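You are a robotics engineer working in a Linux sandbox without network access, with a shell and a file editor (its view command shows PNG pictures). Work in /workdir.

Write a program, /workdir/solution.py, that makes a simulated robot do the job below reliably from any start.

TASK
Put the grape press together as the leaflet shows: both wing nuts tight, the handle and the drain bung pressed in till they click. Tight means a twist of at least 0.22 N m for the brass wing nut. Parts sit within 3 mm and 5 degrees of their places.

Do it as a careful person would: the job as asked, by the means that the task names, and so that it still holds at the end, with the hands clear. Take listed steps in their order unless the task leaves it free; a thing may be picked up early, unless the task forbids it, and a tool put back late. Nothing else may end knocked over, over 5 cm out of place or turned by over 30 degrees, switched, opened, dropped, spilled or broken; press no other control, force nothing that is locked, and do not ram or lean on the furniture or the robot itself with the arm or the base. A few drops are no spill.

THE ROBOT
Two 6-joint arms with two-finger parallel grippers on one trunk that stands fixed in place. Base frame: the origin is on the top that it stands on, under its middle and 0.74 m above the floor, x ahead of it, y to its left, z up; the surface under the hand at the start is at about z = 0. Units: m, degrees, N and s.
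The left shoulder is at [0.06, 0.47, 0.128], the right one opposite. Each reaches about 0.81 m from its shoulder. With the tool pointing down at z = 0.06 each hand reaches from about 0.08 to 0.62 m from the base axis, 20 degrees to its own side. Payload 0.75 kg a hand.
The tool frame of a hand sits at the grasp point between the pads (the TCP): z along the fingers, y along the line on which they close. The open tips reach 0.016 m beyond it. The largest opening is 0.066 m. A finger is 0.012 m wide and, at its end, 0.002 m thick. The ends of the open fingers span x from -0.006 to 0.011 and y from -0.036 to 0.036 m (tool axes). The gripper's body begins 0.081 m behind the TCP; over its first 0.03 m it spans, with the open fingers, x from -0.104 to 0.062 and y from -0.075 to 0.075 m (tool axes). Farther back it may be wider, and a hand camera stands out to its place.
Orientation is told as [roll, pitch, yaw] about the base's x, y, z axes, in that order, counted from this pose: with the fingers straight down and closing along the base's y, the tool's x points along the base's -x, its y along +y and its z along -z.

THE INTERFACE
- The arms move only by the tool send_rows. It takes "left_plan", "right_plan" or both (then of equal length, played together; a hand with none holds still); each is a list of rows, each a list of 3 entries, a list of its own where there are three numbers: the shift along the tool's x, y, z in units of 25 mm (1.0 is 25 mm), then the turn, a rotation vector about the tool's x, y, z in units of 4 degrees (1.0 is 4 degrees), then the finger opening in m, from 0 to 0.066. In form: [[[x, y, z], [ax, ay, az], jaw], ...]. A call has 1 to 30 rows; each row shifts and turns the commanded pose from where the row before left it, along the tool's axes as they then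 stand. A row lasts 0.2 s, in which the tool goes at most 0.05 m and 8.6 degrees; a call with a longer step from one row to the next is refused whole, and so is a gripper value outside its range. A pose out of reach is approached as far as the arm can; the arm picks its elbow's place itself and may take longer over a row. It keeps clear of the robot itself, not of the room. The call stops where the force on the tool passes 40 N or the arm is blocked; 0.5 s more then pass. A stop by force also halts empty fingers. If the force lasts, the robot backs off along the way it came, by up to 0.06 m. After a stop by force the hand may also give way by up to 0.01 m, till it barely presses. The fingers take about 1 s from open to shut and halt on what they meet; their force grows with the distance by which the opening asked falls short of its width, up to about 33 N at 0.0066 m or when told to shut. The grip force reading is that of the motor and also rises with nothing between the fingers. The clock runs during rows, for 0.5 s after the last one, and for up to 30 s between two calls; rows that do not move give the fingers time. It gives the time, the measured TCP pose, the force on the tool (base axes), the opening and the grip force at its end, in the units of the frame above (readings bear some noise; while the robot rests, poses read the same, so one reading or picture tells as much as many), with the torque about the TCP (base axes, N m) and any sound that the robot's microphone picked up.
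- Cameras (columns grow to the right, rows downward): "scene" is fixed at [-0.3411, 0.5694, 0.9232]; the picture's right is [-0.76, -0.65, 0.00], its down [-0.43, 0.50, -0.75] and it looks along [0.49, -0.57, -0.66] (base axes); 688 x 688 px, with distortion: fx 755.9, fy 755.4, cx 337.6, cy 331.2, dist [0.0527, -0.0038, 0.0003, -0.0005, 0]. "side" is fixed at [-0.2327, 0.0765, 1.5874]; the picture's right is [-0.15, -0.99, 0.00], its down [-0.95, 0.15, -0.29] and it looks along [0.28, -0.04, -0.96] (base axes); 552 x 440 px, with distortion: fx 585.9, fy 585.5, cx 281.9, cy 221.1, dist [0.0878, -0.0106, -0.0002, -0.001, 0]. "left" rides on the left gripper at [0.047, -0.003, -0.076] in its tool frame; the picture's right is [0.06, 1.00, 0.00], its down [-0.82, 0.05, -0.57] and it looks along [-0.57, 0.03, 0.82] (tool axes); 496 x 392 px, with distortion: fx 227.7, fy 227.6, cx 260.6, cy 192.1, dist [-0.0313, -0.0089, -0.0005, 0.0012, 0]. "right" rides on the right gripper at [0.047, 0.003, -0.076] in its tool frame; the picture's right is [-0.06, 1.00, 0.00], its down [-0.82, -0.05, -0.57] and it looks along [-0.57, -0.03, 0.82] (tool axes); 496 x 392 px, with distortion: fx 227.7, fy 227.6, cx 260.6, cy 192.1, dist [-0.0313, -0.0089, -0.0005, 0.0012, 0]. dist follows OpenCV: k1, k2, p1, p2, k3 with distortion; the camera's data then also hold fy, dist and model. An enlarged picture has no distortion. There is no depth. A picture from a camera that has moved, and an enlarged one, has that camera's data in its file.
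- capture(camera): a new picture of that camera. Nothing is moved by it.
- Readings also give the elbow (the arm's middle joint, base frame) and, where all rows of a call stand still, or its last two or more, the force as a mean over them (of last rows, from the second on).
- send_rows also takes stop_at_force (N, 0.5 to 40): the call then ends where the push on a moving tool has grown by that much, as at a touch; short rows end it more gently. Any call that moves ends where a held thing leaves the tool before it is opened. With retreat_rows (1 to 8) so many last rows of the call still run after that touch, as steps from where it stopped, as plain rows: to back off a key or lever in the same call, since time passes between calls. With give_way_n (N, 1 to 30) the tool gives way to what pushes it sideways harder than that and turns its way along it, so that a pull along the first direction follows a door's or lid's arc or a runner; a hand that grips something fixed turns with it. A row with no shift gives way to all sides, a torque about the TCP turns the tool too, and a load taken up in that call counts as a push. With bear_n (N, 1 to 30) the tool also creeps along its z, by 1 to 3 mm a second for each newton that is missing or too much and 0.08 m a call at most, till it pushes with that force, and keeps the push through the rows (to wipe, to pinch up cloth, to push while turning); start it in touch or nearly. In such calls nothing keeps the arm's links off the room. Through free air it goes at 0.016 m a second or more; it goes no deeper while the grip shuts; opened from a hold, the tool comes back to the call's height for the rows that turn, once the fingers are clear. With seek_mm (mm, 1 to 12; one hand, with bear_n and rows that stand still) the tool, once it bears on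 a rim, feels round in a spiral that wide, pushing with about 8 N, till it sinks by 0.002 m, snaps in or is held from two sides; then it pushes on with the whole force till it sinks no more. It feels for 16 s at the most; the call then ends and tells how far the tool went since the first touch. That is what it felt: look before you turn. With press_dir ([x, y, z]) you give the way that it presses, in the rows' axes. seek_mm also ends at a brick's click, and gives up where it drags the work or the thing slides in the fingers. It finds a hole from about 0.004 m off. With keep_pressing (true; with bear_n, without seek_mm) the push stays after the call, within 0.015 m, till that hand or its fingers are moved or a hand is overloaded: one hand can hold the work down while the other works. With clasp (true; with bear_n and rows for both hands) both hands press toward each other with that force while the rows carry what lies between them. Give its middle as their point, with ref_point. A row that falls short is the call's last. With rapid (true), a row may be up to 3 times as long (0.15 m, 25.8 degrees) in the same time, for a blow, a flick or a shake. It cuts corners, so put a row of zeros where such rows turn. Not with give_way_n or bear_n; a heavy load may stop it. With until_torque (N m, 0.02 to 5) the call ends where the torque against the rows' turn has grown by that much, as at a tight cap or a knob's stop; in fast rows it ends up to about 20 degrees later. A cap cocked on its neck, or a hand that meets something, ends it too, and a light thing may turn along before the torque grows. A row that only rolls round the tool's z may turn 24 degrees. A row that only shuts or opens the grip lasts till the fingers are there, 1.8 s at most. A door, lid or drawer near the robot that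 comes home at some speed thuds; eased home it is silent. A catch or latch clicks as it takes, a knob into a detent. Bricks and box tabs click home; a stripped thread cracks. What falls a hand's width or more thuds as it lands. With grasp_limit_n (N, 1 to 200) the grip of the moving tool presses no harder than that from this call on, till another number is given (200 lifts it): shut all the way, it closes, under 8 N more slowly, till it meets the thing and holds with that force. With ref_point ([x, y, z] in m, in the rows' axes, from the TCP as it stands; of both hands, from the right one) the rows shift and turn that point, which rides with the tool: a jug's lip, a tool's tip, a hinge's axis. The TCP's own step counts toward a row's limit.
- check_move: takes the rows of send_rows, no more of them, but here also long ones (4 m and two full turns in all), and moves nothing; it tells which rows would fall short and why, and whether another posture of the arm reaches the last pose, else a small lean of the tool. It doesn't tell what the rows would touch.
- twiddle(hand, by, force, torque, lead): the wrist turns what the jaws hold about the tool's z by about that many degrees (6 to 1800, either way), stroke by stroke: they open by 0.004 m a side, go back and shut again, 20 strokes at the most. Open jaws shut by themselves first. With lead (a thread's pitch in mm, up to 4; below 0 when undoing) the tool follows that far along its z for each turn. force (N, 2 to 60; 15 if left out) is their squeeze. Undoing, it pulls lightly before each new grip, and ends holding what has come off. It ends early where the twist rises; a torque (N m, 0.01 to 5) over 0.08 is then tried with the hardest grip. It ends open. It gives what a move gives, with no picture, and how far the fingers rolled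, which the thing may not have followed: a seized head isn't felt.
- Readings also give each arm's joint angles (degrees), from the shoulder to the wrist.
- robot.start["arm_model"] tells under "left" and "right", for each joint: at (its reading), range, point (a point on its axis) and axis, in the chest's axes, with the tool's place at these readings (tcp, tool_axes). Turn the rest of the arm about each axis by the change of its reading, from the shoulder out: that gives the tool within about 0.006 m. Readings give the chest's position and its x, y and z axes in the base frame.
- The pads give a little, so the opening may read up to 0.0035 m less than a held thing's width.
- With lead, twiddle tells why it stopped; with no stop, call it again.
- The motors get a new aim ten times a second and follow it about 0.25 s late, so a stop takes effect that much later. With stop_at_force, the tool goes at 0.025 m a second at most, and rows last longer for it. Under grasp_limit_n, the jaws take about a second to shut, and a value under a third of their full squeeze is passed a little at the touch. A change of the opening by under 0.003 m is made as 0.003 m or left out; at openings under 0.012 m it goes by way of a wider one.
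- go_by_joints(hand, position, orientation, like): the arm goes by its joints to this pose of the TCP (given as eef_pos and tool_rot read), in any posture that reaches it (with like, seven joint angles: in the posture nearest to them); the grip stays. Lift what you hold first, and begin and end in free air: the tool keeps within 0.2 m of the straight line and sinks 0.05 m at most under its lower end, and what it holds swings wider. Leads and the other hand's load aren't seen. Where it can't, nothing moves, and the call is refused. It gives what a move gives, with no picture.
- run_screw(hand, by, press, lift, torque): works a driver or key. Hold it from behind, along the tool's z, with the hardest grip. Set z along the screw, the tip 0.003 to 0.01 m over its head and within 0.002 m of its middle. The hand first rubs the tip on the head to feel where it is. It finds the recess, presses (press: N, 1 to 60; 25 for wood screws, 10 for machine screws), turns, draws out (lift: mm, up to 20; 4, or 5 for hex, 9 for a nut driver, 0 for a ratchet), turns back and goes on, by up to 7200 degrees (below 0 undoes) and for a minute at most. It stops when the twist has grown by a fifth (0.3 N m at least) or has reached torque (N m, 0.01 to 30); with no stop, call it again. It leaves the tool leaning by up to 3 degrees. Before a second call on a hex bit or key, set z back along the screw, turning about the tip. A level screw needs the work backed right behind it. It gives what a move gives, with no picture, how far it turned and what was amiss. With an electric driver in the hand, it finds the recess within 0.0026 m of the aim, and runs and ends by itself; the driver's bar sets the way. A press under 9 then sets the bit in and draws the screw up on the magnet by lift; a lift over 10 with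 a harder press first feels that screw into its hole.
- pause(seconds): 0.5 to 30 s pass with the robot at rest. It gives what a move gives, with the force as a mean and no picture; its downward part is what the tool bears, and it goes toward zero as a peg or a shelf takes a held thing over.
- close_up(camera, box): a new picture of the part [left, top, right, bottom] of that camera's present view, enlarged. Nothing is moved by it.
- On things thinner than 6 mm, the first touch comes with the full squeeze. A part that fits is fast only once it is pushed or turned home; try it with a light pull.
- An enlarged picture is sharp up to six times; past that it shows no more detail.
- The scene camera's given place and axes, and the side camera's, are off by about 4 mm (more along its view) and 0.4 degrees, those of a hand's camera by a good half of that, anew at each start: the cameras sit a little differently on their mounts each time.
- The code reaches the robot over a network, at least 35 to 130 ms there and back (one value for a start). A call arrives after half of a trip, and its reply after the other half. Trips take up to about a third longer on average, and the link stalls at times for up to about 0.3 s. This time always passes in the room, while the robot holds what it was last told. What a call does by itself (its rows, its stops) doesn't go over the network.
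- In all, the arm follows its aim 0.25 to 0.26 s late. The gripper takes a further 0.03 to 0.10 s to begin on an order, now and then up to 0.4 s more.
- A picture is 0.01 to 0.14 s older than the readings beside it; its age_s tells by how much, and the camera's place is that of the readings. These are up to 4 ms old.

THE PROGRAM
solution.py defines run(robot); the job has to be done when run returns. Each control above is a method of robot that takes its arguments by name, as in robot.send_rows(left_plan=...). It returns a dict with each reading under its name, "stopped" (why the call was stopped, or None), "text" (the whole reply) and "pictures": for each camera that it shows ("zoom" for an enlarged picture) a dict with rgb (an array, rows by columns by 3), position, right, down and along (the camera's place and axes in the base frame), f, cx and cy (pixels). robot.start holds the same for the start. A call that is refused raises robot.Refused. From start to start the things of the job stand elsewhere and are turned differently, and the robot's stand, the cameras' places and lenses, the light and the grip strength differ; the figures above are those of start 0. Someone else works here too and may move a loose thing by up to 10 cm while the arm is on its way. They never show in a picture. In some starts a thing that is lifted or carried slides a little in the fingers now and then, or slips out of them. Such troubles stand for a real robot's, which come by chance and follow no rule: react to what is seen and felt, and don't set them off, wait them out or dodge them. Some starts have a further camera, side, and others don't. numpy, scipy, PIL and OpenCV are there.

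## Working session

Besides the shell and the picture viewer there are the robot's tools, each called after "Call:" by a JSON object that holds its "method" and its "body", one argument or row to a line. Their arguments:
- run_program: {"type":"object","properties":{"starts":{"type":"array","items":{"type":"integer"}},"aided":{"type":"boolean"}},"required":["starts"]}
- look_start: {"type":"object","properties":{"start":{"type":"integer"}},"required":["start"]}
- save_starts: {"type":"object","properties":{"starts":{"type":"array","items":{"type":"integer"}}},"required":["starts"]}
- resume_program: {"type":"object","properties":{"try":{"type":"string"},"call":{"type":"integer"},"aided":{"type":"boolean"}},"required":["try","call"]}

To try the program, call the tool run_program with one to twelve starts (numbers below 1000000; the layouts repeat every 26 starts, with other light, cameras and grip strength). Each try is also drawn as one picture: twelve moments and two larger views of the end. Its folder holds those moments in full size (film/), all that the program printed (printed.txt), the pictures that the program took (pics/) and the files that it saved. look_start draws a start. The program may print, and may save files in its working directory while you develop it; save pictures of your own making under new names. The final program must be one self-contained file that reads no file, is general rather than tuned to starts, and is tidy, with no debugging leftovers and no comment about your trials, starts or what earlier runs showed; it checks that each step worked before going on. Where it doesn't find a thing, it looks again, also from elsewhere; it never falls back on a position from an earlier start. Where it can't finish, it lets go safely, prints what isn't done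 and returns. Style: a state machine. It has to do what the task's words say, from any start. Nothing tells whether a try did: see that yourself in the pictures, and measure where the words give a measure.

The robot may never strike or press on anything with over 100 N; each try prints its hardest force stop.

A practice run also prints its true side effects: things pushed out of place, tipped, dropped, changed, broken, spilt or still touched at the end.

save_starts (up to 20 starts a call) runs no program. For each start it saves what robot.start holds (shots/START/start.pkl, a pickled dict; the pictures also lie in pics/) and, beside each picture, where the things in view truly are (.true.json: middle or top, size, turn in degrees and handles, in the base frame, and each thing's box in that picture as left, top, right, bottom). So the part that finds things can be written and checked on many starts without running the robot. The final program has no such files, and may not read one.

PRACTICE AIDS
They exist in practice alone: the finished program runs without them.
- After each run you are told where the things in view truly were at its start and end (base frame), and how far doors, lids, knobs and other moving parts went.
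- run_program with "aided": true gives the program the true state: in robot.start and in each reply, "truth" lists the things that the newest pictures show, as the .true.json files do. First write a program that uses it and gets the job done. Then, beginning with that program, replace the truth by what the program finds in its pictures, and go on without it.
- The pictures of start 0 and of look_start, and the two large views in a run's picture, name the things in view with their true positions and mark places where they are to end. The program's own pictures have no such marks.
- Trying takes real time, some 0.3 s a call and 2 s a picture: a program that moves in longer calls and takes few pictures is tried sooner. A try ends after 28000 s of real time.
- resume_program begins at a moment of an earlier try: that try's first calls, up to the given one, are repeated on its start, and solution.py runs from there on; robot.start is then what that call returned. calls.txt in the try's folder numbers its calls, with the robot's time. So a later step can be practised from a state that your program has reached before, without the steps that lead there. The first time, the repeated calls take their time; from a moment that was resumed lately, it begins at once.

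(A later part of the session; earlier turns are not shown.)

```bash
cd /workdir && cat src/d_vision.py
```

```text
# ---------------------------------------------------------------- pictures

class Picture:
    """A picture with its lens and the pose of its camera."""

    def __init__(self, data, camera=None, white=None):
        self.rgb = np.ascontiguousarray(data["rgb"])
        self.size = np.array(self.rgb.shape[1::-1])
        self.f = np.array([data["f"], data.get("fy", data["f"])])
        self.centre = np.array([data["cx"], data["cy"]])
        self.dist = np.array(data["dist"], float) if "dist" in data else None
        if camera is None:
            axes = np.stack([data["right"], data["down"], data["along"]], 1)
            camera = pose(data["position"], Rotation.from_matrix(axes).as_matrix())
        self.camera = camera
        self.arm = self.reading = self.width = None
        self.log = np.log(cv2.GaussianBlur(self.rgb.astype(np.float32), (0, 0), 0.7) + 12.0)
        self.white = self._table_colour() if white is None else white
        self.log -= self.white
        self._grain, self._likeness = {}, {}

    def _table_colour(self):
        """The bench top's colour, which stands for the light and the camera's cast."""
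        log = self.log[::4, ::4].reshape(-1, 3)
        log = log[log[:, 1] > math.log(70)]
        chroma = log[:, :2] - log[:, 1:]
        cast, level = np.array([0.125, 0.175]), math.log(110)
        for radius in (0.09, 0.06, 0.04):
            near = np.abs(chroma - cast).max(1) < radius
            if near.sum() > 300:
                cast, level = np.median(chroma[near], 0), np.median(log[near, 1])
        return np.float32([level + cast[0], level, level - cast[1]])

    def grain(self, blur):
        """Per pixel the direction of the edges near it, as a doubled angle weighted by their strength."""
        if blur not in self._grain:
            grey = self.log.mean(2, keepdims=True)
            mixed = np.concatenate([grey, 2 * (self.log - grey)], 2)
            gx, gy = (cv2.Sobel(mixed, cv2.CV_32F, *d, scale=0.25) for d in ((1, 0), (0, 1)))
            xx, yy, xy = (gx * gx).sum(2), (gy * gy).sum(2), (gx * gy).sum(2)
            field = np.stack([xx - yy, 2 * xy], 2) / (xx + yy + 0.12 ** 2)[..., None]
            self._grain[blur] = cv2.GaussianBlur(field, (0, 0), blur) * np.float32(max(1.0, 0.6 * blur))
        return self._grain[blur]

    def likeness(self, material):
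        if material not in self._likeness:
            self._likeness[material] = np.float32(likeness(self.log, material))
        return self._likeness[material]

    def pixels(self, points):
        """Where points, given in the camera's axes, show."""
        xy = points[..., :2] / np.maximum(points[..., 2:], 1e-3)
        if self.dist is not None:
            k1, k2, p1, p2 = self.dist[:4]
            x, y = xy[..., 0], xy[..., 1]
            r2 = np.minimum(x * x + y * y, 2.5)
            s = 1 + k1 * r2 + k2 * r2 * r2
            xy = np.stack([x * s + 2 * p1 * x * y + p2 * (r2 + 2 * x * x),
                           y * s + p1 * (r2 + 2 * y * y) + 2 * p2 * x * y], -1)
        return xy * self.f + self.centre

    def project(self, points):
        return self.pixels(place(inverse(self.camera), points))

    def inside(self, uv, border=0.0):
        return np.all((uv >= border) & (uv <= self.size - 1 - border), axis=-1)


def triangles_in_view(placed):
    """The faces of (mesh, pose in the camera) pairs that look at the camera."""
    found = [np.zeros((0, 3, 3))]
    for mesh, T in placed:
        tri = place(T, mesh.corners)[mesh.faces]
        facing = np.einsum("ij,ij->i", np.cross(tri[:, 1] - tri[:, 0], tri[:, 2] - tri[:, 0]), tri[:, 0]) < 0
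        found.append(tri[facing & (tri[:, :, 2].max(1) > 0.005)])
    return np.concatenate(found)


def hidden(points, tri, gap=0.5 * MM):
    """Which points lie behind one of the triangles; all in the camera's axes."""
    out = np.zeros(len(points), bool)
    if not len(points) or not len(tri):
        return out
    uv = (points[:, :2] / points[:, 2:]).astype(np.float32)
    flat = (tri[:, :, :2] / np.maximum(tri[:, :, 2:], 1e-5)).astype(np.float32)
    lo, hi = flat.min(1), flat.max(1)
    near = np.all((lo <= uv.max(0)) & (hi >= uv.min(0)), axis=1)
    tri, lo, hi = tri[near], lo[near], hi[near]
    i, j = np.nonzero((uv[:, :1] >= lo[:, 0]) & (uv[:, :1] <= hi[:, 0]) & (uv[:, 1:] >= lo[:, 1]) & (uv[:, 1:] <= hi[:, 1]))
    sides = np.cross(tri, np.roll(tri, -1, axis=1))
    w = np.einsum("ijk,ik->ij", sides[j], points[i])
    volume = np.einsum("ij,ij->i", sides[:, 0], tri[:, 2])
    within = np.all(w <= 0, axis=1)
    i, reach = i[within], volume[j[within]] / np.minimum(w[within].sum(1), -1e-30)
    out[i[(1 - reach) * np.linalg.norm(points[i], axis=1) > gap]] = True
    return out


class Outline:
    """Sample points on the edges of one mesh that a picture shows."""

    def __init__(self, picture, mesh, T, tri, spacing=4.0, limit=700):
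        corners = place(T, mesh.corners)
        a, b = corners[mesh.edges[:, 0]], corners[mesh.edges[:, 1]]
        n = mesh.normals @ T[:3, :3].T
        facing = -np.einsum("ijk,ik->ij", n, a) / np.linalg.norm(a, axis=1, keepdims=True)
        front = facing > 0
        border = front[:, 0] != front[:, 1]
        crease = front.all(1) & (np.einsum("ij,ij->i", n[:, 0], n[:, 1]) < 0.8) & (facing.min(1) > 0.1)
        use = np.flatnonzero((border | crease | (mesh.rim & (facing[:, 0] > 0.15)))
                             & (np.minimum(a[:, 2], b[:, 2]) > 0.01))
        length = np.minimum(np.linalg.norm(picture.pixels(a[use]) - picture.pixels(b[use]), axis=1), 1500)
        ends = np.cumsum(length)
        total = ends[-1] if len(use) else 0.0
        spacing = max(spacing, total / (3 * limit))
        at = np.arange(spacing / 2, total, spacing)
        k = np.searchsorted(ends, at)
        edge, share = use[k], 1 - (ends[k] - at) / length[k]
        points = a[edge] + share[:, None] * (b[edge] - a[edge])
        uv = picture.pixels(points)
        along = picture.pixels(points + 1e-3 * (b[edge] - a[edge])) - uv
        along /= np.maximum(np.linalg.norm(along, axis=1, keepdims=True), 1e-12)
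        keep = np.flatnonzero(picture.inside(uv, 3))
        keep = keep[~hidden(points[keep], tri)]
        if len(keep) > limit:
            keep = keep[np.linspace(0, len(keep) - 1, limit).astype(int)]
        self.edge, self.share = edge[keep], share[keep]
        self.points = place(inverse(T), points[keep])
        self.rim, self.border = mesh.rim[self.edge], border[self.edge]
        self.material = mesh.edge_material[self.edge]
        own_side = np.where(front[self.edge, 0] & ~self.rim, 1.0, -1.0)
        self.normal = np.stack([-along[keep, 1], along[keep, 0]], 1) * own_side[:, None]

    def __len__(self):
        return len(self.points)


def soft(x):
    return 0.5 + 0.5 * np.tanh(x)


def likeness(log, material):
    """From 0 to 1, how well colours, taken relative to the bench top's, suit a material."""
    a, b, v = log[..., 0] - log[..., 1], log[..., 1] - log[..., 2], log[..., 1]
    if material == RED:
        return soft((a - 0.22) / 0.1) * soft((0.5 * a - b - 0.02) / 0.08)
    if material == OAK:
        return soft((a + b - 0.17) / 0.07) * soft((b - 0.3 * a) / 0.06) * soft((a - 0.3 * b) / 0.05)
    if material == BRASS:
        return soft((b - 1.7 * a - 0.1) / 0.1) * soft((b - 0.22) / 0.1)
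    if material == BLACK:
        return soft((-0.4 - v) / 0.2) * soft((0.03 - a - b) / 0.08)
    if material == TIN:
        return soft((-0.04 - a - b) / 0.04) * soft((v + 0.75) / 0.2)
    if material == PAPER:
        return soft((v - 0.22) / 0.1) * soft(-(a + b) / 0.05)
    return np.full(a.shape, 0.6, np.float32)


def suits(log, materials):
    """likeness for rows of colours, each row with a material of its own."""
    out = np.empty(log.shape[:-1], np.float32)
    for material in np.unique(materials):
        rows = materials == material
        out[rows] = likeness(log[rows], material)
    return out


def edge_profiles(picture, outline, uv, reach):
    """How much each place within reach along each sample's normal looks like its edge."""
    step = 0.5 if reach <= 8 else 1.0
    pad = int(2 / step)
    s = np.arange(-reach - 2, reach + 2.01, step, dtype=np.float32)
    n = outline.normal.astype(np.float32)
    line = uv.astype(np.float32)[:, None] + s[None, :, None] * n[:, None]
    along = np.stack([n[:, 1], -n[:, 0]], 1)[:, None]
    colour = sum(cv2.remap(picture.log, line + k * along, None, cv2.INTER_LINEAR, borderMode=cv2.BORDER_REPLICATE)
                 for k in (-1.2, 0.0, 1.2)) / 3
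    half = pad // 2
    change = colour[:, pad + half:-half] - colour[:, half:-pad - half]
    grey = change.mean(2)
    strength = np.sqrt(grey ** 2 + 4 * ((change - grey[..., None]) ** 2).sum(2))
    strength = np.where(outline.rim[:, None], np.maximum(-grey, 0), strength)
    return s[pad:-pad], strength, 0.1 + 0.9 * suits(colour[:, :-2 * pad], outline.material)


def edge_candidates(picture, outline, uv, reach, count=4):
    """The few best edge places of each sample, as offsets along its normal with weights."""
    s, strength, like = edge_profiles(picture, outline, uv, reach)
    lo, mid, hi = strength[:, :-2], strength[:, 1:-1], strength[:, 2:]
    weight = np.where((mid >= lo) & (mid > hi), mid ** 2 / (mid ** 2 + 0.1 ** 2) * like[:, 1:-1], 0)
    fine = s[1:-1] + (s[1] - s[0]) * 0.5 * (lo - hi) / np.minimum(lo - 2 * mid + hi, -1e-9)
    best = np.argsort(-weight, axis=1)[:, :count]
    weight = np.take_along_axis(weight, best, 1)
    return np.where(weight > 0, np.take_along_axis(fine, best, 1), 0), weight


class View:
    """A picture, its camera's pose in some frame, and the things there that may be in the way."""

    def __init__(self, picture, camera, blockers=()):
        self.picture, self.to_camera = picture, inverse(camera)
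        self.blockers = triangles_in_view([(mesh, self.to_camera @ T) for mesh, T in blockers])
        self._clear = None

    def sight(self, points):
        """For a grid of far points: their pixels, and weights that are zero where they do not show."""
        picture = self.picture
        if self._clear is None:
            uv = np.stack(np.meshgrid(*(np.arange(4, n, 8) for n in picture.size)), -1)
            rays = np.concatenate([(uv - picture.centre) / picture.f, np.ones(uv.shape[:2] + (1,))], 2) * 3
            clear = np.float32(~hidden(rays.reshape(-1, 3), self.blockers)).reshape(uv.shape[:2])
            self._clear = cv2.erode(clear, np.ones((3, 3)))
        local = place(self.to_camera, points).astype(np.float32)
        uv, depth = picture.pixels(local).astype(np.float32), local[..., 2]
        height = (inverse(self.to_camera)[2, 3] - points[..., 2]).astype(np.float32)
        sharpness = np.minimum(picture.f[0] / np.maximum(depth, 0.05) / 600, 1.5) * height ** 2 / (local ** 2).sum(-1)
        return uv, cv2.remap(self._clear, uv / 8 - 0.5, None, cv2.INTER_NEAREST) * (depth > 0.05) * sharpness ** 2

    def outline(self, mesh, T, **options):
        T = self.to_camera @ T
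        return Outline(self.picture, mesh, T, np.concatenate([self.blockers, triangles_in_view([(mesh, T)])]), **options)

    def pixels(self, T, points):
        return self.picture.pixels(place(self.to_camera @ T, points))

    def scale(self, point):
        """Pixels per metre at a point."""
        return self.picture.f[0] / max(0.03, place(self.to_camera, point)[2])


class Fit:
    """A fitted pose with its covariance, the share of the edge samples that were found, and their number."""

    def __init__(self, T, cov=None, share=0.0, count=0):
        self.T, self.cov, self.share, self.count = T, cov, share, count


def spread(shift, angle):
    """The covariance of a nudge from standard deviations in mm and degrees."""
    return np.diag(np.r_[np.broadcast_to(shift, 3) * MM, np.broadcast_to(angle, 3) * DEG] ** 2 + 1e-12)


def about(cov, lever):
    """The covariance of a body's nudge, told for the point that lies `lever` from the one it was told for."""
    A = np.eye(6)
    A[:3, 3:] = np.cross(np.eye(3), lever).T
    return A @ cov @ A.T


def turned(cov, R):
    A = np.kron(np.eye(2), R)
    return A @ cov @ A.T


def fit_pose(mesh, prior, cov, views, start=None, widths=(3, 2, 1.2, 0.8, 0.6)):
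    """Slides a mesh onto the edges in the views, from a start pose and with a prior."""
    stiffness = np.linalg.inv(cov)
    x = np.zeros(6) if start is None else offset(prior, start)
    result = Fit(nudged(prior, x), cov)
    fine = max(1.0, 0.35 * MM * max(view.scale(prior[:3, 3]) for view in views))
    for index, width in enumerate(np.maximum(widths, 0.6 * fine)):
        T = nudged(prior, x)
        if index % 2 == 0:
            outlines = [(view, view.outline(mesh, T, spacing=3.0)) for view in views]
        rows = []
        for view, outline in outlines:
            if len(outline):
                uv = view.pixels(T, outline.points)
                moved = [view.pixels(nudged(T, 1e-5 * e), outline.points) - uv for e in np.eye(6)]
                rows.append(((np.stack(moved, 1) * outline.normal[:, None]).sum(2) / 1e-5,
                             *edge_candidates(view.picture, outline, uv, max(3, int(2.5 * width)))))
        if not rows:
            break
        J, places, weight = (np.concatenate(column) for column in zip(*rows))
        step, noise = np.zeros(6), 6 * width ** 2
        for _ in range(7):
            p = weight * np.exp(-0.5 * ((places - (J @ step)[:, None]) / width) ** 2)
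            p /= p.sum(1, keepdims=True) + 0.1
            H = J.T @ (J * p.sum(1, keepdims=True)) / noise + stiffness
            step = np.linalg.solve(H, J.T @ (p * places).sum(1) / noise - stiffness @ x)
        x = offset(prior, nudged(T, step))
        found = (weight * np.exp(-0.5 * ((places - (J @ step)[:, None]) / fine) ** 2)).max(1)
        result = Fit(nudged(prior, x), np.linalg.inv(H), float(found.mean()), len(found))
    return result


def pose_scores(mesh, T, nudges, views, blur):
    """How well the mesh's edges meet the pictures' at each small nudge of the pose T."""
    total, count = np.zeros(len(nudges)), 0
    turns = Rotation.from_rotvec(nudges[:, 3:]).as_matrix()
    for view in views:
        outline = view.outline(mesh, T, spacing=3.0, limit=160)
        if not len(outline):
            continue
        picture, R = view.picture, view.to_camera[:3, :3]
        points = np.einsum("kij,nj->nki", R @ turns, outline.points @ T[:3, :3].T)
        uv = picture.pixels(points + place(view.to_camera, T[:3, 3] + nudges[:, :3])).astype(np.float32)
        n = outline.normal.astype(np.float32)
        doubled = np.stack([n[:, 0] ** 2 - n[:, 1] ** 2, 2 * n[:, 0] * n[:, 1]], 1)
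        edge = (cv2.remap(picture.grain(blur), uv, None, cv2.INTER_LINEAR) * doubled[:, None]).sum(2)
        colour = cv2.remap(picture.log, uv - (1.5 + blur) * n[:, None], None, cv2.INTER_NEAREST)
        total += (np.minimum(edge, 0.8) * (0.25 + 0.75 * suits(colour, outline.material))).sum(0)
        count += len(outline)
    return total / max(count, 20)


def find_pose(mesh, prior, cov, views, tries=3, samples=1500):
    """Searches the prior's spread for the mesh, and fits it from the most promising poses."""
    values, axes = np.linalg.eigh(cov)
    draws = np.random.default_rng(0).uniform(-2.5, 2.5, (samples, 6))
    draws[0] = 0
    nudges = draws * np.sqrt(np.maximum(values, 0)) @ axes.T
    reach = max(view.scale(prior[:3, 3]) for view in views) * math.sqrt(np.linalg.eigvalsh(cov[:3, :3])[-1])
    blur = 1.5 if reach < 8 else 3.0 if reach < 25 else 5.0
    scores = pose_scores(mesh, prior, nudges, views, blur) - 0.002 * (draws ** 2).sum(1)
    corners = place(pose(R=prior[:3, :3]), mesh.corners[::max(1, len(mesh.corners) // 12)])
    apart = 1.5 * blur / max(view.scale(prior[:3, 3]) for view in views)
    fits = []
    for _ in range(tries):
        best = nudges[np.argmax(scores)]
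        fits.append(fit_pose(mesh, prior, cov, views, nudged(prior, best), (1.3 * blur, blur, 1.5, 1.0, 0.8, 0.6)))
        d = nudges - best
        scores[np.linalg.norm(d[:, None, :3] + np.cross(d[:, None, 3:], corners), axis=2).max(1) < apart] = -1
    stiffness = np.linalg.inv(cov)
    return max(fits, key=lambda f: f.share * min(1.0, f.count / 30)
               - 0.002 * offset(prior, f.T) @ stiffness @ offset(prior, f.T))
```

```bash
cd /workdir && cat src/e_arm.py src/f_space.py
```

```text
# ---------------------------------------------------------------- the arms

UPPER_ARM, FOREARM, WRIST = np.array([0.05955, 0, 0.3]), 0.3, 0.1997
JOINT_MIN = np.array([-171, -100, 22, -171, -101, -171]) * DEG
JOINT_MAX = np.array([171, 66, 170, 171, 122, 171]) * DEG
FINGERS_DOWN = np.diag([-1.0, 1.0, -1.0])
OPEN = 0.066
ROW_TIME = 0.2

LINK_MASSES = np.array([0.79, 0.32, 0.41, 0.115, 0.6])
SAG = np.array([0, 0.2, 0.1, 0.9, 0.8, 0]) * DEG           # per N m of the arm's own weight
GIVE = np.array([0.42, 0.42, 0.25, 1.5, 1.5, 2.0]) * DEG   # per N m of load
PLAY = np.array([0.22, 0.52, 0.25, 0.25, 0.28, 0.38]) * DEG
PLAY_GROWTH = np.array([0, 0.1, 0.08, 0, 0, 0]) * DEG      # per N m
CREEP = np.array([0.1, 0.14, 0.12, 0.2, 0.15, 0.22]) * DEG  # per second, at full play

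FINGER_SECTIONS = [(16, -4, 8.5, 0, 2), (-46, -23, 28, 3.5, 22), (-53, -25, 30.5, 4, 23), (-60, -24, 27, 4.5, 23),
                   (-81, -14, 18, 5, 23)]
FINGERS = [in_mm(hull([(x, side * y, z) for z, x0, x1, y0, y1 in FINGER_SECTIONS
                       for x in (x0, x1) for y in (y0, y1)], BLACK)) for side in (1, -1)]


def finger_edges():
    """The edges at which the open fingers stand out against the bench in their own camera."""
    corners = np.array([(-12.3, 2.3, -25), (-0.9, 0, 16), (9, 0, 16), (9, 1.3, 16), (17.2, 13.6, -20)]) * MM + Y * OPEN / 2
    edges = np.array([(1, 0), (2, 1), (4, 3), (5, 6), (6, 7), (8, 9)])
    return Mesh(np.vstack([corners, corners * (1, -1, 1)]), [], STEEL, edges, np.tile(-UP, (6, 2, 1)),
                np.ones(6, bool), np.full(6, STEEL))


class Stopped(Exception):
    """A move was cut short."""


def angles_of(R):
    return Rotation.from_matrix(R @ FINGERS_DOWN).as_euler("xyz", degrees=True).tolist()


class Arm:
    """One arm: its kinematics, its calibration, and moves that make up for sag and friction.

    Joint vectors are true angles, that is readings plus the calibrated offsets.
    """

    def __init__(self, robot, hand):
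        self.robot, self.hand = robot, hand
        self.side = 1 if hand == "left" else -1
        self.shoulder = np.add(robot.start["chest position"], robot.start["arm_model"][hand]["point"][1])
        self.offsets, self.mount_error = np.zeros(6), np.zeros(6)
        self.bias, self.more_play = np.zeros(6), np.zeros(6)
        self.jaw, self.load, self.push, self.aim = OPEN, None, None, None
        self.read(robot.start)
        self.lens = self.nominal_mount = self.white = None

    # kinematics

    def chain(self, q):
        """The tool's pose, and a point on and the direction of each joint's axis."""
        R1 = rot_z(q[0])
        elbow = self.shoulder + R1 @ rot_y(q[1]) @ UPPER_ARM
        R3 = R1 @ rot_y(q[1] + q[2])
        wrist = elbow + R3[:, 2] * FOREARM
        R4 = R3 @ rot_z(q[3])
        R6 = R4 @ rot_y(q[4]) @ rot_z(q[5])
        return (pose(wrist + R6[:, 2] * WRIST, R6), np.array([self.shoulder, self.shoulder, elbow, wrist, wrist, wrist]),
                np.array([UP, R1[:, 1], R1[:, 1], R3[:, 2], R4[:, 1], R6[:, 2]]))

    def forward(self, q):
        return self.chain(q)[0]

    def jacobian(self, q, point=None):
        T, points, axes = self.chain(q)
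        return np.vstack([np.cross(axes, (T[:3, 3] if point is None else point) - points).T, axes.T])

    def postures(self, T):
        """The joint vectors within the limits that put the tool at T."""
        d = T[:3, 3] - T[:3, 2] * WRIST - self.shoulder
        upper, kink = norm(UPPER_ARM), math.atan2(UPPER_ARM[0], UPPER_ARM[2])
        cosine = (d @ d - upper ** 2 - FOREARM ** 2) / (2 * upper * FOREARM)
        if abs(cosine) > 1:
            return []
        bend, waist = math.acos(cosine), math.atan2(d[1], d[0])
        lean = (math.atan2(math.hypot(d[0], d[1]), d[2]) - kink
                - math.atan2(FOREARM * math.sin(bend), upper + FOREARM * cosine))
        M = (rot_z(waist) @ rot_y(lean + bend + kink)).T @ T[:3, :3]
        roll, pitch, spin = math.atan2(M[1, 2], M[0, 2]), math.acos(min(1.0, M[2, 2])), math.atan2(M[2, 1], -M[2, 0])
        both = [np.array([waist, lean, bend + kink, *w])
                for w in ((roll, pitch, spin), (wrap(roll + math.pi), -pitch, wrap(spin + math.pi)))]
        return [q for q in both if self.allows(q)]

    def allows(self, q):
        return bool(np.all((q - self.offsets >= JOINT_MIN) & (q - self.offsets <= JOINT_MAX)))

    def strain(self, q):
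        """How awkward a posture is: stretched, folded, near a limit, or with a straight or twisted wrist."""
        margin = np.minimum(q - self.offsets - JOINT_MIN, JOINT_MAX - q + self.offsets).min()
        excess = np.array([(60 - q[2] / DEG) / 13, (q[2] / DEG - 140) / 15, (12 - margin / DEG) / 6,
                           (28 - abs(q[4]) / DEG) / 12, (abs(q[3]) / DEG - 50) / 70])
        return float((np.maximum(excess, 0) ** 2).sum())

    def posture_near(self, T, q, within=40 * DEG):
        return next((p for p in self.postures(T) if np.abs(p - q).max() < within), None)

    def solve(self, T, q, weight=1e-3):
        """The joint vector near q that suits the pose T best."""
        start, scale = q, np.array([1, 1, 1, 0.1, 0.1, 0.1])
        for _ in range(4):
            J = self.jacobian(q) * scale[:, None]
            q = q + np.linalg.solve(J.T @ J + weight ** 2 * np.eye(6),
                                    J.T @ (offset(self.forward(q), T) * scale) + weight ** 2 * (start - q))
        return q

    def straight(self, q, T, step=0.01):
        """Joint vectors along the straight line from q to the pose T, or None where there are none."""
        start = self.forward(q)
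        way = offset(start, T)
        count = max(1, math.ceil(max(norm(way[:3]) / step, norm(way[3:]) / (5 * DEG))))
        path = [q]
        for k in range(1, count + 1):
            path.append(self.posture_near(nudged(start, way * k / count), path[-1], 25 * DEG))
            if path[-1] is None:
                return None
        return path

    # readings

    def read(self, reply):
        angles = np.radians(reply[self.hand + "_joint angles"])[[0, 1, 3, 4, 5, 6]]
        angles[[0, 3, 5]] *= -self.side
        R = Rotation.from_euler("xyz", reply[self.hand + "_tool_rot"], degrees=True).as_matrix() @ FINGERS_DOWN
        self.reading = self.solve(pose(reply[self.hand + "_eef_pos"], R), angles, 0.1)
        self.width = reply[self.hand + "_width"]
        self.force = np.array(reply[self.hand + "_force"])
        self.reply = reply

    @property
    def q(self):
        return self.reading + self.offsets

    @property
    def tool(self):
        return self.forward(self.q)

    @property
    def mount(self):
        return nudged(self.nominal_mount, self.mount_error)

    def camera(self, reading):
        return self.forward(reading + self.offsets) @ self.mount

    def read_mount(self):
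        self.read(self.robot.pause(seconds=3.0))
        self.lens = Picture(self.robot.capture(camera=self.hand)["pictures"][self.hand])
        self.nominal_mount = inverse(self.forward(self.reading)) @ self.lens.camera

    def photo(self, box=None):
        """A new picture of the hand camera, or an enlarged part of it."""
        if box is None:
            data = self.robot.capture(camera=self.hand)["pictures"][self.hand]
        else:
            data = self.robot.close_up(camera=self.hand, box=[int(v) for v in box])["pictures"]["zoom"]
        picture = Picture(data, white=self.white)
        self.reading = self.solve(picture.camera @ inverse(self.nominal_mount), self.reading, 0.01)
        picture.arm, picture.reading, picture.width = self, self.reading, self.width
        return picture

    def fingers(self, T, width):
        return [(mesh, T @ pose((0, side * width / 2, 0))) for mesh, side in zip(FINGERS, (1, -1))]

    # moves

    def command(self, q, drag):
        """The joint command that holds the arm at q; drag, from -1 to 1, is the friction to be overcome."""
        T, points, axes = self.chain(q)
        shoulder, elbow, wrist = points[0], points[2], points[3]
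        centres = np.array([shoulder + 0.68 * (elbow - shoulder), elbow + 0.35 * (wrist - elbow),
                            elbow + 0.83 * (wrist - elbow), wrist + 0.045 * T[:3, 2], wrist + 0.11 * T[:3, 2]])
        levers = np.cross(axes, UP) * 9.81
        carried = np.triu(np.ones((6, 6)))[:, 1:] * LINK_MASSES
        own = np.einsum("jk,jki,ji->j", carried, centres[None] - points[:, None], levers)
        load = np.zeros(6)
        if self.load is not None:
            mass, centre = self.load
            load = mass * np.einsum("ji,ji->j", place(T, centre) - points, levers)
        if self.push is not None:
            force, point = self.push
            load = load - np.cross(axes, place(T, point) - points) @ force
        play = PLAY + PLAY_GROWTH * np.abs(own + load) + self.more_play
        return q - self.offsets - SAG * own - GIVE * load + self.bias + drag * play

    def take_aim(self):
        """Sets the commanded pose outright, so that later rows start from a known one."""
        self.aim = self.forward(self.command(self.q, 0))
        self.read(self.robot.go_by_joints(hand=self.hand, position=self.aim[:3, 3].tolist(),
                                          orientation=angles_of(self.aim[:3, :3])))

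    def paced(self, path, speed):
        """The path cut into one joint vector per row, easing in and out."""
        path = np.array(path)
        poses = [self.forward(q) for q in path]
        cost = [max(norm(d[:3]) / 0.036, norm(d[3:]) / (7.4 * DEG), np.abs(b - a).max() / (10 * DEG))
                for a, b, d in zip(path, path[1:], map(offset, poses, poses[1:]))]
        speed = np.broadcast_to(speed, len(path))
        at = np.r_[0, np.cumsum(cost / np.minimum(speed[1:], speed[:-1]))]
        count = math.ceil(at[-1] + 0.9) if at[-1] > 0.5 else 1
        steps = np.ones(count)
        steps[[0, -1]] = 0.5
        marks = np.r_[0, np.cumsum(steps)] / steps.sum() * at[-1]
        return np.stack([np.interp(marks, at, column) for column in path.T], 1)

    def rows_to(self, aims):
        rows, before = [], self.aim
        for aim in aims:
            way = offset(before, aim)
            count = max(1, math.ceil(max(norm(way[:3]) / 0.049, norm(way[3:]) / (8.5 * DEG))))
            marks = [nudged(before, way * k / count) for k in range(count + 1)]
            for a, b in zip(marks, marks[1:]):
                step = inverse(a) @ b
                rows.append(([(step[:3, 3] / 0.025).tolist(), (turn_vector(step[:3, :3]) / (4 * DEG)).tolist(), self.jaw], b))
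            before = aim
        return rows

    def send(self, aims, **options):
        rows = self.rows_to(aims)
        for first in range(0, len(rows), 30):
            part = rows[first:first + 30]
            self.read(self.robot.send_rows(**{self.hand + "_plan": [row for row, _ in part]}, **options))
            self.aim = part[-1][1]
            if self.reply["stopped"]:
                self.aim = self.forward(self.reading)
                raise Stopped(self.reply["stopped"])

    def follow(self, path, speed=1.0, **options):
        """Moves along the joint vectors of a path and comes to rest at its end."""
        self.track(self.paced(path, speed), **options)

    def sway_to(self, T, point, sway, twist=0.0, rows=28, period=7):
        """A slow, short move to T, during which a point in the tool's axes circles by `sway` and twists to and fro."""
        J = self.jacobian(self.q, place(self.tool, point))[[0, 1, 2, 5]] * np.array([1, 1, 0.5, 0.1])[:, None]
        share = J.T * np.array([1, 0.002, 0.5, 1, 1, 1])[:, None]
        phase = np.arange(rows + 1) * 2 * math.pi / period
        size = np.interp(np.linspace(0, 1, rows + 1), [0, 0.1, 0.85, 1], [0, 0.7, 1.2, 0])
        wanted = size * np.array([sway * np.cos(phase), sway * np.sin(phase), 0 * phase, 0.1 * twist * np.sin(0.62 * phase)])
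        swaying = share @ np.linalg.solve(J @ share + 1e-4 * np.eye(4), wanted)
        self.track(np.linspace(self.q, self.solve(T, self.q), rows + 1) + swaying.T, learn=False)

    def track(self, marks, learn=True, relax=True, **options):
        """Plays one joint vector per row."""
        marks = np.vstack([marks[:1], marks, marks[-1:]])
        steps = np.vstack([np.zeros(6), np.diff(marks, axis=0), np.zeros(6)])
        drags = np.clip((steps[:-2] + 1.01 * steps[1:-1] + steps[2:]) / (3 * ROW_TIME * CREEP), -1, 1)
        aims = [self.forward(self.command(q, drag)) for q, drag in zip(marks[1:], drags)]
        if relax:
            aims.append(self.forward(self.command(marks[-1], 0)))
        self.send(aims, **options)
        if learn:
            drag = drags[-1]
            miss = np.clip(marks[-1] - self.q, -0.6 * DEG, 0.6 * DEG) * (np.abs(drag) > 0.5)
            self.bias += 0.35 * miss
            self.more_play = np.clip(self.more_play + 0.35 * miss * np.sign(drag), -0.6 * PLAY, 1.5 * PLAY)

    def settle(self, T, points=((0, 0, 0),), tolerance=0.5 * MM, tries=3):
        """Small moves until points, given in the tool's axes, lie where the pose T puts them; height counts less."""
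        for attempt in range(tries + 1):
            miss = np.linalg.norm((place(self.tool, points) - place(T, points)) * (1, 1, 0.4), axis=1).max()
            if miss < tolerance or attempt == tries:
                return miss
            self.follow([self.q, self.solve(T, self.q)], 0.3)

    def set_jaw(self, width, **options):
        self.jaw = float(np.clip(width, 0, OPEN))
        self.send([self.aim], **options)

# ---------------------------------------------------------------- clearance and paths

def gaps(balls, solids, far=0.03, floor=0.0):
    """For each set of balls (x, y, z, radius), its least distance from the solids and the bench top."""
    balls = np.asarray(balls)
    least = np.minimum((balls[..., 2] - balls[..., 3]).min(1) - floor, far)
    if not solids:
        return least
    low = balls[..., 2] - balls[..., 3] < max(s.high[2] for s in solids) + far
    owner, balls = np.nonzero(low)[0], balls[low]
    if not len(balls):
        return least
    centres, radii = balls[:, :3], balls[:, 3]
    lows, highs = centres - radii[:, None] - far, centres + radii[:, None] + far
    all_low, all_high = lows.min(0), highs.max(0)
    for solid in solids:
        if np.all(solid.low < all_high) and np.all(solid.high > all_low):
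            near = np.flatnonzero(np.all((lows < solid.high) & (highs > solid.low), axis=1))
            if len(near):
                np.minimum.at(least, owner[near], solid.distance(centres[near]) - radii[near])
    return least


def finger_balls():
    sections = np.array(FINGER_SECTIONS, float)[::-1]
    balls = []
    for z in np.r_[np.arange(16, -25, -3.0), np.arange(-27, -82, -6.0)]:
        x0, x1, y0, y1 = (np.interp(z, sections[:, 0], sections[:, k]) for k in range(1, 5))
        xs = np.linspace(x0, x1, 2 + int((x1 - x0) / 11))
        balls += [(x, y, z, (16 - z) / 40) for x in xs for y in (y0, y1)]
        balls += [(x, (y0 + y1) / 2, z, (16 - z) / 40) for x in (x0, x1) if y1 - y0 > 10]
    return np.array(balls) * MM


FINGER_BALLS = finger_balls()
BODY_BALLS = np.array([(x, y, -92, 14) for x in (-7, 10) for y in np.linspace(-65, 65, 9)]
                      + [(-82, y, z, 25) for y in (-6, 6) for z in (-112, -122)]
                      + [(-50, 0, -126, 18), (48, 0, -87, 16), (30, 0, -95, 14), (0, -25, -112, 20), (0, 25, -112, 20)]
                      + [(0, 0, z, 36) for z in (-128, -152, -176, -200)]) * MM


def hand_balls(width):
    finger = FINGER_BALLS + (0, width / 2, 0, 0)
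    return np.vstack([finger, finger * (1, -1, 1, 1), BODY_BALLS])


def balls_at(T, balls):
    return np.column_stack([place(T, balls[:, :3]), balls[:, 3]])


def arm_balls(arm, q, balls):
    """The balls that ride with the tool, and those of the forearm."""
    T, points, _ = arm.chain(q)
    forearm = np.column_stack([np.linspace(points[2], points[3], 9)[:-1], np.full(8, 0.036)])
    return np.vstack([balls_at(T, balls), forearm])


def path_gaps(arm, path, balls, solids, far=0.03):
    return gaps([arm_balls(arm, q, balls) for q in path], solids, far)


def arched(arm, start, goal, height):
    """The joint line between two postures, with the wrist lifted by a height between its ends."""
    reach = norm(arm.forward(start)[:3, 3] - arm.forward(goal)[:3, 3]) + 2 * height
    count = max(3, math.ceil(max(reach / 0.018, np.abs(goal - start).max() / (5 * DEG))))
    path = []
    for s in np.linspace(0, 1, count + 1):
        lift = height * min(1.0, 6 * s * (1 - s)) if height else 0.0
        eased = s if not height else s * s * (3 - 2 * s)
        q = start + eased * (goal - start)
        if lift:
            d = arm.chain(q)[1][3] - arm.shoulder + UP * lift
            length = min(norm(d), max(0.54, norm(d - UP * lift)))
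            upper, kink = norm(UPPER_ARM), math.atan2(UPPER_ARM[0], UPPER_ARM[2])
            bend = math.acos((length ** 2 - upper ** 2 - FOREARM ** 2) / (2 * upper * FOREARM))
            lean = (math.acos(min(1.0, d[2] / length)) - kink
                    - math.atan2(FOREARM * math.sin(bend), upper + FOREARM * math.cos(bend)))
            pitch = q[4] + (q[1] + q[2] - lean - bend - kink) * math.cos(q[3])
            pitch = np.clip(pitch, JOINT_MIN[4] + arm.offsets[4], JOINT_MAX[4] + arm.offsets[4])
            q = np.array([q[0], lean, bend + kink, q[3], pitch, q[5]])
        path.append(q)
    return path


def keeps_clear(arm, path, balls, solids, margin):
    """Whether a path keeps a margin from the solids; near its ends, as much as they allow."""
    found = path_gaps(arm, path, balls, solids, margin)
    tips = np.array([arm.forward(q)[:3, 3] for q in path])
    way = np.r_[0, np.cumsum(np.maximum(np.linalg.norm(np.diff(tips, axis=0), axis=1),
                                        0.1 * np.abs(np.diff(path, axis=0)).max(1)))]
    near_ends = np.minimum(found[0] + 0.15 * np.maximum(way - 0.03, 0), found[-1] + 0.15 * np.maximum(way[-1] - way - 0.03, 0))
    return bool(np.all(found >= np.minimum(margin, 0.8 * near_ends - 0.0005)))


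def ways_out(arm, q, balls, solids):
    """Straight strokes that lead from a posture into freer air, the most promising first."""
    T, here = arm.forward(q), path_gaps(arm, [q], balls, solids)[0]
    shifts = [UP * z for z in (0.05, 0.12)] + [d * r + UP * z for d in around(12) for r, z in ((0.045, 0.005), (0.09, 0.02))]
    found = []
    for shift in shifts:
        path = arm.straight(q, shifted(T, shift), 0.006)
        if path is not None and arm.strain(path[-1]) < max(3.0, arm.strain(q)):
            room = path_gaps(arm, path, balls, solids)
            if room.min() > min(0.75 * here - 0.0005, 0.008):
                found.append((room[-1] + room.min() - 0.05 * norm(shift[:2]) - 0.004 * arm.strain(path[-1]), path))
    return [path for _, path in sorted(found, key=lambda pair: -pair[0])]


def free_path(arm, start, goal, balls, solids, margin=0.02):
    """A joint path that keeps clear of the solids, or None."""
    def bridge(out, into):
        for height in (0, 0.03, 0.06, 0.1, 0.15, 0.2):
            middle = arched(arm, out[-1], into[-1], height)
            if keeps_clear(arm, middle, balls, solids, margin):
                return out[:-1] + middle + into[-2::-1]
        return None
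    path = bridge([start], [goal])
    if path is None:
        outs, intos = ([[q]] + ways_out(arm, q, balls, solids)[:4] for q in (start, goal))
        pairs = sorted(itertools.product(range(len(outs)), range(len(intos))), key=sum)[1:]
        path = next(filter(None, (bridge(outs[i], intos[j]) for i, j in pairs)), None)
    return path
```

```bash
cd /workdir && cat src/g_find.py src/h_cell.py
```

```text
# ---------------------------------------------------------------- finding things on the bench

CELL = 0.004
BENCH = np.array([(-0.075, -0.76), (0.66, 0.76)])


def seen_from_above(mesh, rest):
    """A mesh at rest as small masks, one for each material and height: +1 on it, -0.7 around it."""
    tri = place(rest, mesh.corners)[mesh.faces]
    reach = math.ceil(np.hypot(tri[..., 0], tri[..., 1]).max() / CELL) + 4
    x, y = (np.mgrid[-reach:reach + 1, -reach:reach + 1] + 0.01) * CELL
    top, material = np.full(x.shape, -1.0), np.zeros(x.shape, int)
    for corners, made_of in zip(tri, mesh.material):
        a, b, c = corners
        area = (b[0] - a[0]) * (c[1] - a[1]) - (b[1] - a[1]) * (c[0] - a[0])
        if area > 1e-9:
            w = [((u[0] - x) * (v[1] - y) - (u[1] - y) * (v[0] - x)) / area for u, v in ((b, c), (c, a), (a, b))]
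            z = w[0] * a[2] + w[1] * b[2] + w[2] * c[2]
            hit = (np.minimum.reduce(w) >= 0) & (z > top)
            top[hit], material[hit] = z[hit], made_of
    away, nearest = distance_transform_edt(top < 0, return_indices=True)
    storey = max(0.012, top.max() / 8)
    level, material = np.round(top / storey)[tuple(nearest)], material[tuple(nearest)]
    inside, around = (away == 0) & (material != STEEL), (away > 1.5) & (away < 3.2)
    weight = inside / inside.sum() - 0.7 * around / around.sum()
    groups = {(m, h) for m, h in zip(material[inside].tolist(), level[inside].tolist())}
    return [(m, h * storey, np.float32(weight * ((material == m) & (level == h)))) for m, h in sorted(groups)]


class Survey:
    """Colour maps of a part of the bench, put together from several views, and the things that they show."""

    def __init__(self, views, area=BENCH):
        low, high = np.maximum(area[0], BENCH[0]), np.minimum(area[1], BENCH[1])
        self.grid = np.stack(np.meshgrid(*map(np.arange, low, high, (CELL, CELL)), indexing="ij"), -1)
        self.views = views
        self.masks = [np.ones(view.picture.size[::-1], np.float32) for view in views]

    def explain(self, mesh, T):
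        """Leaves the pixels of a known thing out of the maps."""
        for view, mask in zip(self.views, self.masks):
            tri = triangles_in_view([(mesh, view.to_camera @ T)])
            tri = tri[(tri[..., 2] > 0.02).all(1)]
            shape = np.zeros(mask.shape, np.uint8)
            for corners in np.round(view.picture.pixels(tri)).astype(np.int32):
                cv2.fillConvexPoly(shape, corners, 1)
            reach = 1 + 2 * math.ceil(min(2 * MM * view.scale(T[:3, 3]), 12))
            mask[cv2.dilate(shape, np.ones((reach, reach))) > 0] = 0

    def layer(self, material, z):
        points = np.concatenate([self.grid, np.full(self.grid.shape[:2] + (1,), z)], 2)
        total, count = 0.0, 0.02
        for view, mask in zip(self.views, self.masks):
            uv, weight = view.sight(points)
            fresh = cv2.remap(mask, uv, None, cv2.INTER_NEAREST)
            total = total + weight * fresh * cv2.remap(view.picture.likeness(material), uv, None, cv2.INTER_LINEAR)
            count = count + weight * (0.1 + 0.9 * fresh)
        return np.float32(total / count)

    def places(self, kind, rest, count):
        """The best few (score, pose) pairs for a kind of thing in one of its resting poses."""
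        period = 2 * math.pi / max(1, kind.turns if rest[2, 2] > 0.9 else 1)
        steps = 1 if rest[2, 2] > 0.9 and not kind.turns else math.ceil(period * max(kind.radius, 0.02) / 0.012)
        yaws = np.arange(-24, 25, 4) * DEG if kind is LEAFLET else np.arange(steps) * period / steps
        masks, scores = [(self.layer(material, z), mask) for material, z, mask in seen_from_above(kind.mesh, rest)], []
        size = len(masks[0][1])
        for yaw in yaws:
            M = cv2.getRotationMatrix2D(((size - 1) / 2,) * 2, yaw / DEG, 1)
            scores.append(sum(cv2.filter2D(layer, -1, cv2.warpAffine(mask, M, (size, size)),
                                           borderType=cv2.BORDER_REPLICATE) for layer, mask in masks))
        best, which, found = np.max(scores, 0), np.argmax(scores, 0), []
        for _ in range(count):
            cell = np.unravel_index(np.argmax(best), best.shape)
            found.append((float(best[cell]), flat_pose(*self.grid[cell], yaws[which[cell]]) @ rest))
            best[np.linalg.norm(self.grid - self.grid[cell], axis=2) < max(0.025, 0.6 * kind.radius)] = -1
        return found

    def check(self, kind, T, looks=3):
        """Fits the edges of a thing in the views that show it best; gives the share found and the pose."""
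        points = place(T, kind.balls[None, ::3, :3])
        weights = [view.sight(points)[1].mean() for view in self.views]
        views = [self.views[k] for k in np.argsort(weights)[::-1][:looks] if weights[k] > 0]
        doubt = max(4, 40 * kind.radius)
        cov = about(spread((doubt, doubt, 0.5), (0.3, 0.3, max(2, 0.3 / kind.radius))), T[:3, 3] - place(T, kind.centre))
        starts = [T] if T[2, 2] > 0.9 else [T, spun(T, place(T, kind.centre), math.pi)]
        results = [(0.0, T)]
        for start in starts if views else ():
            fits = [find_pose(kind.mesh, start, cov, [view], 1, 400) for view in views]
            shares = np.array([fit.share * min(1.0, fit.count / 25) for fit in fits])
            nudge = shares ** 3 @ [offset(start, fit.T) for fit in fits] / max((shares ** 3).sum(), 1e-9)
            results.append((float(shares.mean()), nudged(start, nudge)))
        return max(results, key=lambda result: result[0])

    def find(self, kind, tries=5):
        """The likeliest place of a thing, as a score from 0 to 1 and a pose."""
        seeds = sorted((seed for rest in kind.rests for seed in self.places(kind, rest, tries)), key=lambda seed: -seed[0])
        found = [(0.0, None)]
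        for score, T in seeds[:tries]:
            if score > max(0.2, 0.7 * seeds[0][0]):
                share, T = self.check(kind, T)
                found.append((math.sqrt(score * share), T))
        return max(found, key=lambda pair: pair[0])


# ---------------------------------------------------------------- calibration

class Calibration:
    """Joint offsets and camera mounts of both arms and the base's pose, from sightings of the base."""

    ARM_SPREAD = np.r_[np.array([1.0, 0.7, 0.7, 2.5, 1.5, 2.5]) * DEG, [2 * MM] * 3, [0.25 * DEG] * 3]

    def __init__(self, arms, base):
        self.arms, self.first, self.base = arms, base, base
        self.stiffness = np.diag(np.r_[self.ARM_SPREAD, self.ARM_SPREAD, 8 * MM, 8 * MM, 0.5 * MM, 1.5 * DEG] ** -2.0)
        self.x, self.cov = np.zeros(28), np.linalg.inv(self.stiffness)
        self.sightings = []

    def slopes(self, arm, reading):
        """How the base's apparent misplacement changes with the unknowns."""
        q, J = reading + arm.offsets, np.zeros((6, 28))
        axes, first = arm.forward(q)[:3, :3], 12 * self.arms.index(arm)
        J[:, first:first + 6] = arm.jacobian(q, self.base[:3, 3])
        J[:3, first + 6:first + 9] = J[3:, first + 9:first + 12] = axes
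        J[:3, first + 9:first + 12] = np.cross(axes.T, self.base[:3, 3] - arm.camera(reading)[:3, 3]).T
        J[[0, 1, 2, 5], [24, 25, 26, 27]] = -1
        return J

    def doubt(self, arm, reading):
        J = self.slopes(arm, reading)
        return J @ self.cov @ J.T

    def add_fingers(self, arm, pictures):
        """Places a camera on its hand by the fingertips that it sees."""
        views = [View(picture, arm.nominal_mount) for picture in pictures]
        cov = about(spread(2, 0.25), -arm.nominal_mount[:3, 3])
        fit = fit_pose(finger_edges(), np.eye(4), cov, views, widths=(6, 4, 3, 2, 1.5, 1, 0.7, 0.6))
        if fit.share > 0.45:
            self.sightings.append((arm, None, inverse(arm.nominal_mount) @ fit.T, np.linalg.inv(spread(0.35, 0.5))))
            self.solve()

    def add(self, arm, reading, fit):
        seen = inverse(arm.camera(reading)) @ fit.T
        self.sightings.append((arm, reading, seen, np.linalg.inv(fit.cov + spread((0.15, 0.15, 0.4), 0.1))))
        self.solve()

    def misfit(self, arm, reading, seen):
        if reading is not None:
            return self.slopes(arm, reading), offset(self.base, arm.camera(reading) @ seen)
        J, first = np.zeros((6, 28)), 12 * self.arms.index(arm) + 6
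        J[:, first:first + 6] = np.eye(6)
        J[:3, first + 3:first + 6] = np.cross(np.eye(3), -arm.mount[:3, 3]).T
        return J, offset(np.eye(4), arm.mount @ seen)

    def solve(self):
        for round_ in range(5):
            H, g = self.stiffness.copy(), self.stiffness @ self.x
            for arm, reading, seen, weight in self.sightings:
                J, miss = self.misfit(arm, reading, seen)
                weight = weight / (1 + (miss @ weight @ miss / 12 if round_ > 1 else 0))
                H, g = H + J.T @ weight @ J, g + J.T @ weight @ miss
            self.cov = np.linalg.inv(H)
            self.x = self.x - self.cov @ g
            for arm, values in zip(self.arms, self.x[:24].reshape(2, 12)):
                arm.offsets, arm.mount_error = values[:6], values[6:]
            self.base = nudged(self.first, np.r_[self.x[24:27], 0, 0, self.x[27]])


def viewpoints(arm, target, distances, slants=(0, 20, 40), aside=-13 * DEG):
    """Postures from which the hand camera has the target between the open fingers."""
    toward, found = rot_y(aside), []
    for slant in slants:
        for bearing in np.arange(0, 360, 45) if slant else (0,):
            for spin in np.arange(0, 360, 30):
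                R = rot_z(bearing * DEG) @ rot_y(slant * DEG) @ rot_z(spin * DEG) @ FINGERS_DOWN
                for distance in distances:
                    T = pose(target - R[:, 2] * distance, R @ toward.T) @ pose(-arm.mount[:3, 3])
                    found += [q for q in arm.postures(T) if q[4] > 20 * DEG and abs(q[3]) < 80 * DEG and q[2] > 50 * DEG]
    return found


def travel_time(arm, a, b):
    d = offset(arm.forward(a), arm.forward(b))
    return max(norm(d[:3]) / 0.16, np.abs(a - b).max() / (37 * DEG))

# ---------------------------------------------------------------- the work cell

STAND = [tube(54, 0, 90), tube(36, 0, 700)] + [tube(r, 0, z, at=(60, y)) for y in (470, -470)
                                                for r, z in ((106, 22), (78, 90), (62, 180))]
UNSEEN = [box(2000, 2000, 0, 195), box(400, 2000, 0, 265, at=(690, 0))]
SURVEY_SPOTS = [(0.2, 0.64), (0.43, 0.56), (0.22, 0.36), (0.44, 0.3), (0.1, 0.16), (0.36, 0.06)]


class Cell:
    """Both arms, their cameras, and what they have seen of the bench."""

    def __init__(self, robot):
        self.robot = robot
        self.arms = [Arm(robot, hand) for hand in HANDS]
        self.fixed_cameras = [name for name in robot.start["pictures"] if name not in HANDS]
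        self.calibration, self.pictures, self.things = None, [], []

    def home(self, arm):
        return np.array([-8 * arm.side, -22, 88, 0, 105, -8 * arm.side]) * DEG

    def view(self, picture, blockers=()):
        arm = picture.arm
        if arm is None:
            return View(picture, picture.camera, blockers)
        tool = arm.forward(picture.reading + arm.offsets)
        return View(picture, tool @ arm.mount, arm.fingers(tool, picture.width) + list(blockers))

    def fixed_photo(self, name):
        return Picture(self.robot.capture(camera=name)["pictures"][name])

    def go_high(self, arm, q):
        path = free_path(arm, arm.q, q, hand_balls(OPEN), STAND + UNSEEN)
        if path is not None:
            arm.follow(path)
        return path is not None

    def high_viewpoints(self, arm, target, distances, **options):
        found = viewpoints(arm, target, distances, **options)
        clear = path_gaps(arm, found, hand_balls(OPEN), STAND + UNSEEN, 0.04)
        return [q for q, gap in zip(found, clear) if gap > 0.03]

    def rise(self):
        for arm in self.arms:
            arm.aim = arm.forward(arm.command(arm.q, 0))
            for top in (0.29, 0.26, 0.23):
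                path = arm.straight(arm.q, raised(arm.tool, max(0.005, top - arm.tool[2, 3])))
                if path is not None:
                    arm.follow(path, learn=False)
                    break
            arm.take_aim()
            arm.read_mount()

    def survey(self, arm, spots):
        for x, y in spots:
            target = np.array([x, y * arm.side, 0])

            def cost(q):
                ray = unit(target - arm.camera(q - arm.offsets)[:3, 3])
                return travel_time(arm, arm.q, q) + 6 * (1 + ray[2])
            for q in sorted(self.high_viewpoints(arm, target, (0.36, 0.42), aside=-22 * DEG), key=cost):
                if self.go_high(arm, q):
                    self.pictures.append(arm.photo())
                    break
        arm.white = np.median([picture.white for picture in self.pictures if picture.arm is arm], 0)

    def find_base(self):
        views = [self.view(picture) for picture in self.pictures]
        fits = []
        for group in [views] + [[view] for view in views]:
            for score, T in Survey(group).places(BASE, np.eye(4), 1):
                if score > 0.35:
                    fits += [(find_pose(BASE.mesh, T, spread((10, 10, 6), (2, 2, 5)), [view]), view) for view in group[:1]]
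        fit, view = max(fits, key=lambda pair: pair[0].share * min(1, pair[0].count / 250)
                        + 0.2 * (pair[1].picture.arm is None))
        self.calibration = Calibration(self.arms, flat_pose(*fit.T[:2, 3], yaw_of(fit.T)))
        for arm in self.arms:
            self.calibration.add_fingers(arm, [picture for picture in self.pictures if picture.arm is arm])
        return fit

    def sight_base(self, picture, blockers=(), least=0.42):
        """Fits the base in a hand camera's picture and, if it shows well, improves the calibration."""
        calibration = self.calibration
        doubt = calibration.doubt(picture.arm, picture.reading)
        wide = np.trace(doubt[:3, :3]) > (5 * MM) ** 2
        fit = find_pose(BASE.mesh, calibration.base, doubt + spread(1.5, 0.5), [self.view(picture, blockers)],
                        tries=4 if wide else 1, samples=5000 if wide else 300)
        good = fit.share > least and fit.count > 150
        if good:
            calibration.add(picture.arm, picture.reading, fit)
        return fit if good else None

    def calibrate(self, arm, wanted=7):
        calibration, seen = self.calibration, 0
        options = self.high_viewpoints(arm, calibration.base[:3, 3] + UP * 0.03, (0.3, 0.34))
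        noise = np.linalg.inv(spread((0.3, 0.3, 0.8), 0.25))

        def worth(q):
            gain = np.linalg.slogdet(np.eye(6) + noise @ calibration.doubt(arm, q - arm.offsets))[1]
            time = travel_time(arm, arm.q, q)
            return (gain if seen else 0) - 0.35 * time - 0.05 * time ** 2
        while options and seen < wanted:
            q = options.pop(int(np.argmax([worth(q) for q in options])))
            if arm.allows(q) and self.go_high(arm, q):
                self.pictures.append(arm.photo())
                seen += self.sight_base(self.pictures[-1]) is not None
        return seen

    def find_things(self):
        survey = Survey([self.view(picture) for picture in self.pictures])
        self.base = Thing(BASE, self.calibration.base)
        self.things = [self.base]
        survey.explain(BASE.mesh, self.base.T)
        for kind in (LEAFLET, FULL_RACK, FULL_RACK, BEAM, FOLLOWER, HOOP, TOP, CRADLE, HANDLE, BLOCK, NUT, NUT, BUNG):
            score, T = survey.find(kind)
            if score > 0.3:
                survey.explain(kind.mesh, T)
                self.things.append(Thing(RACK if kind is FULL_RACK else kind, T))
                if kind is FULL_RACK:
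                    self.things += [Thing(STAVE, T @ pose(np.r_[at, RACK_FLOOR_Z] * MM)) for at in POCKETS]
        self.pictures = []

    def all(self, kind):
        return [thing for thing in self.things if thing.kind is kind]

    def loose(self, kind):
        return [thing for thing in self.all(kind) if thing.seat is None]

    def solids(self, *without):
        return STAND + [solid for thing in self.things if thing not in without for solid in thing.solids()]

    def blockers(self, *without):
        return [(thing.kind.mesh, thing.T) for thing in self.things if thing not in without]
```

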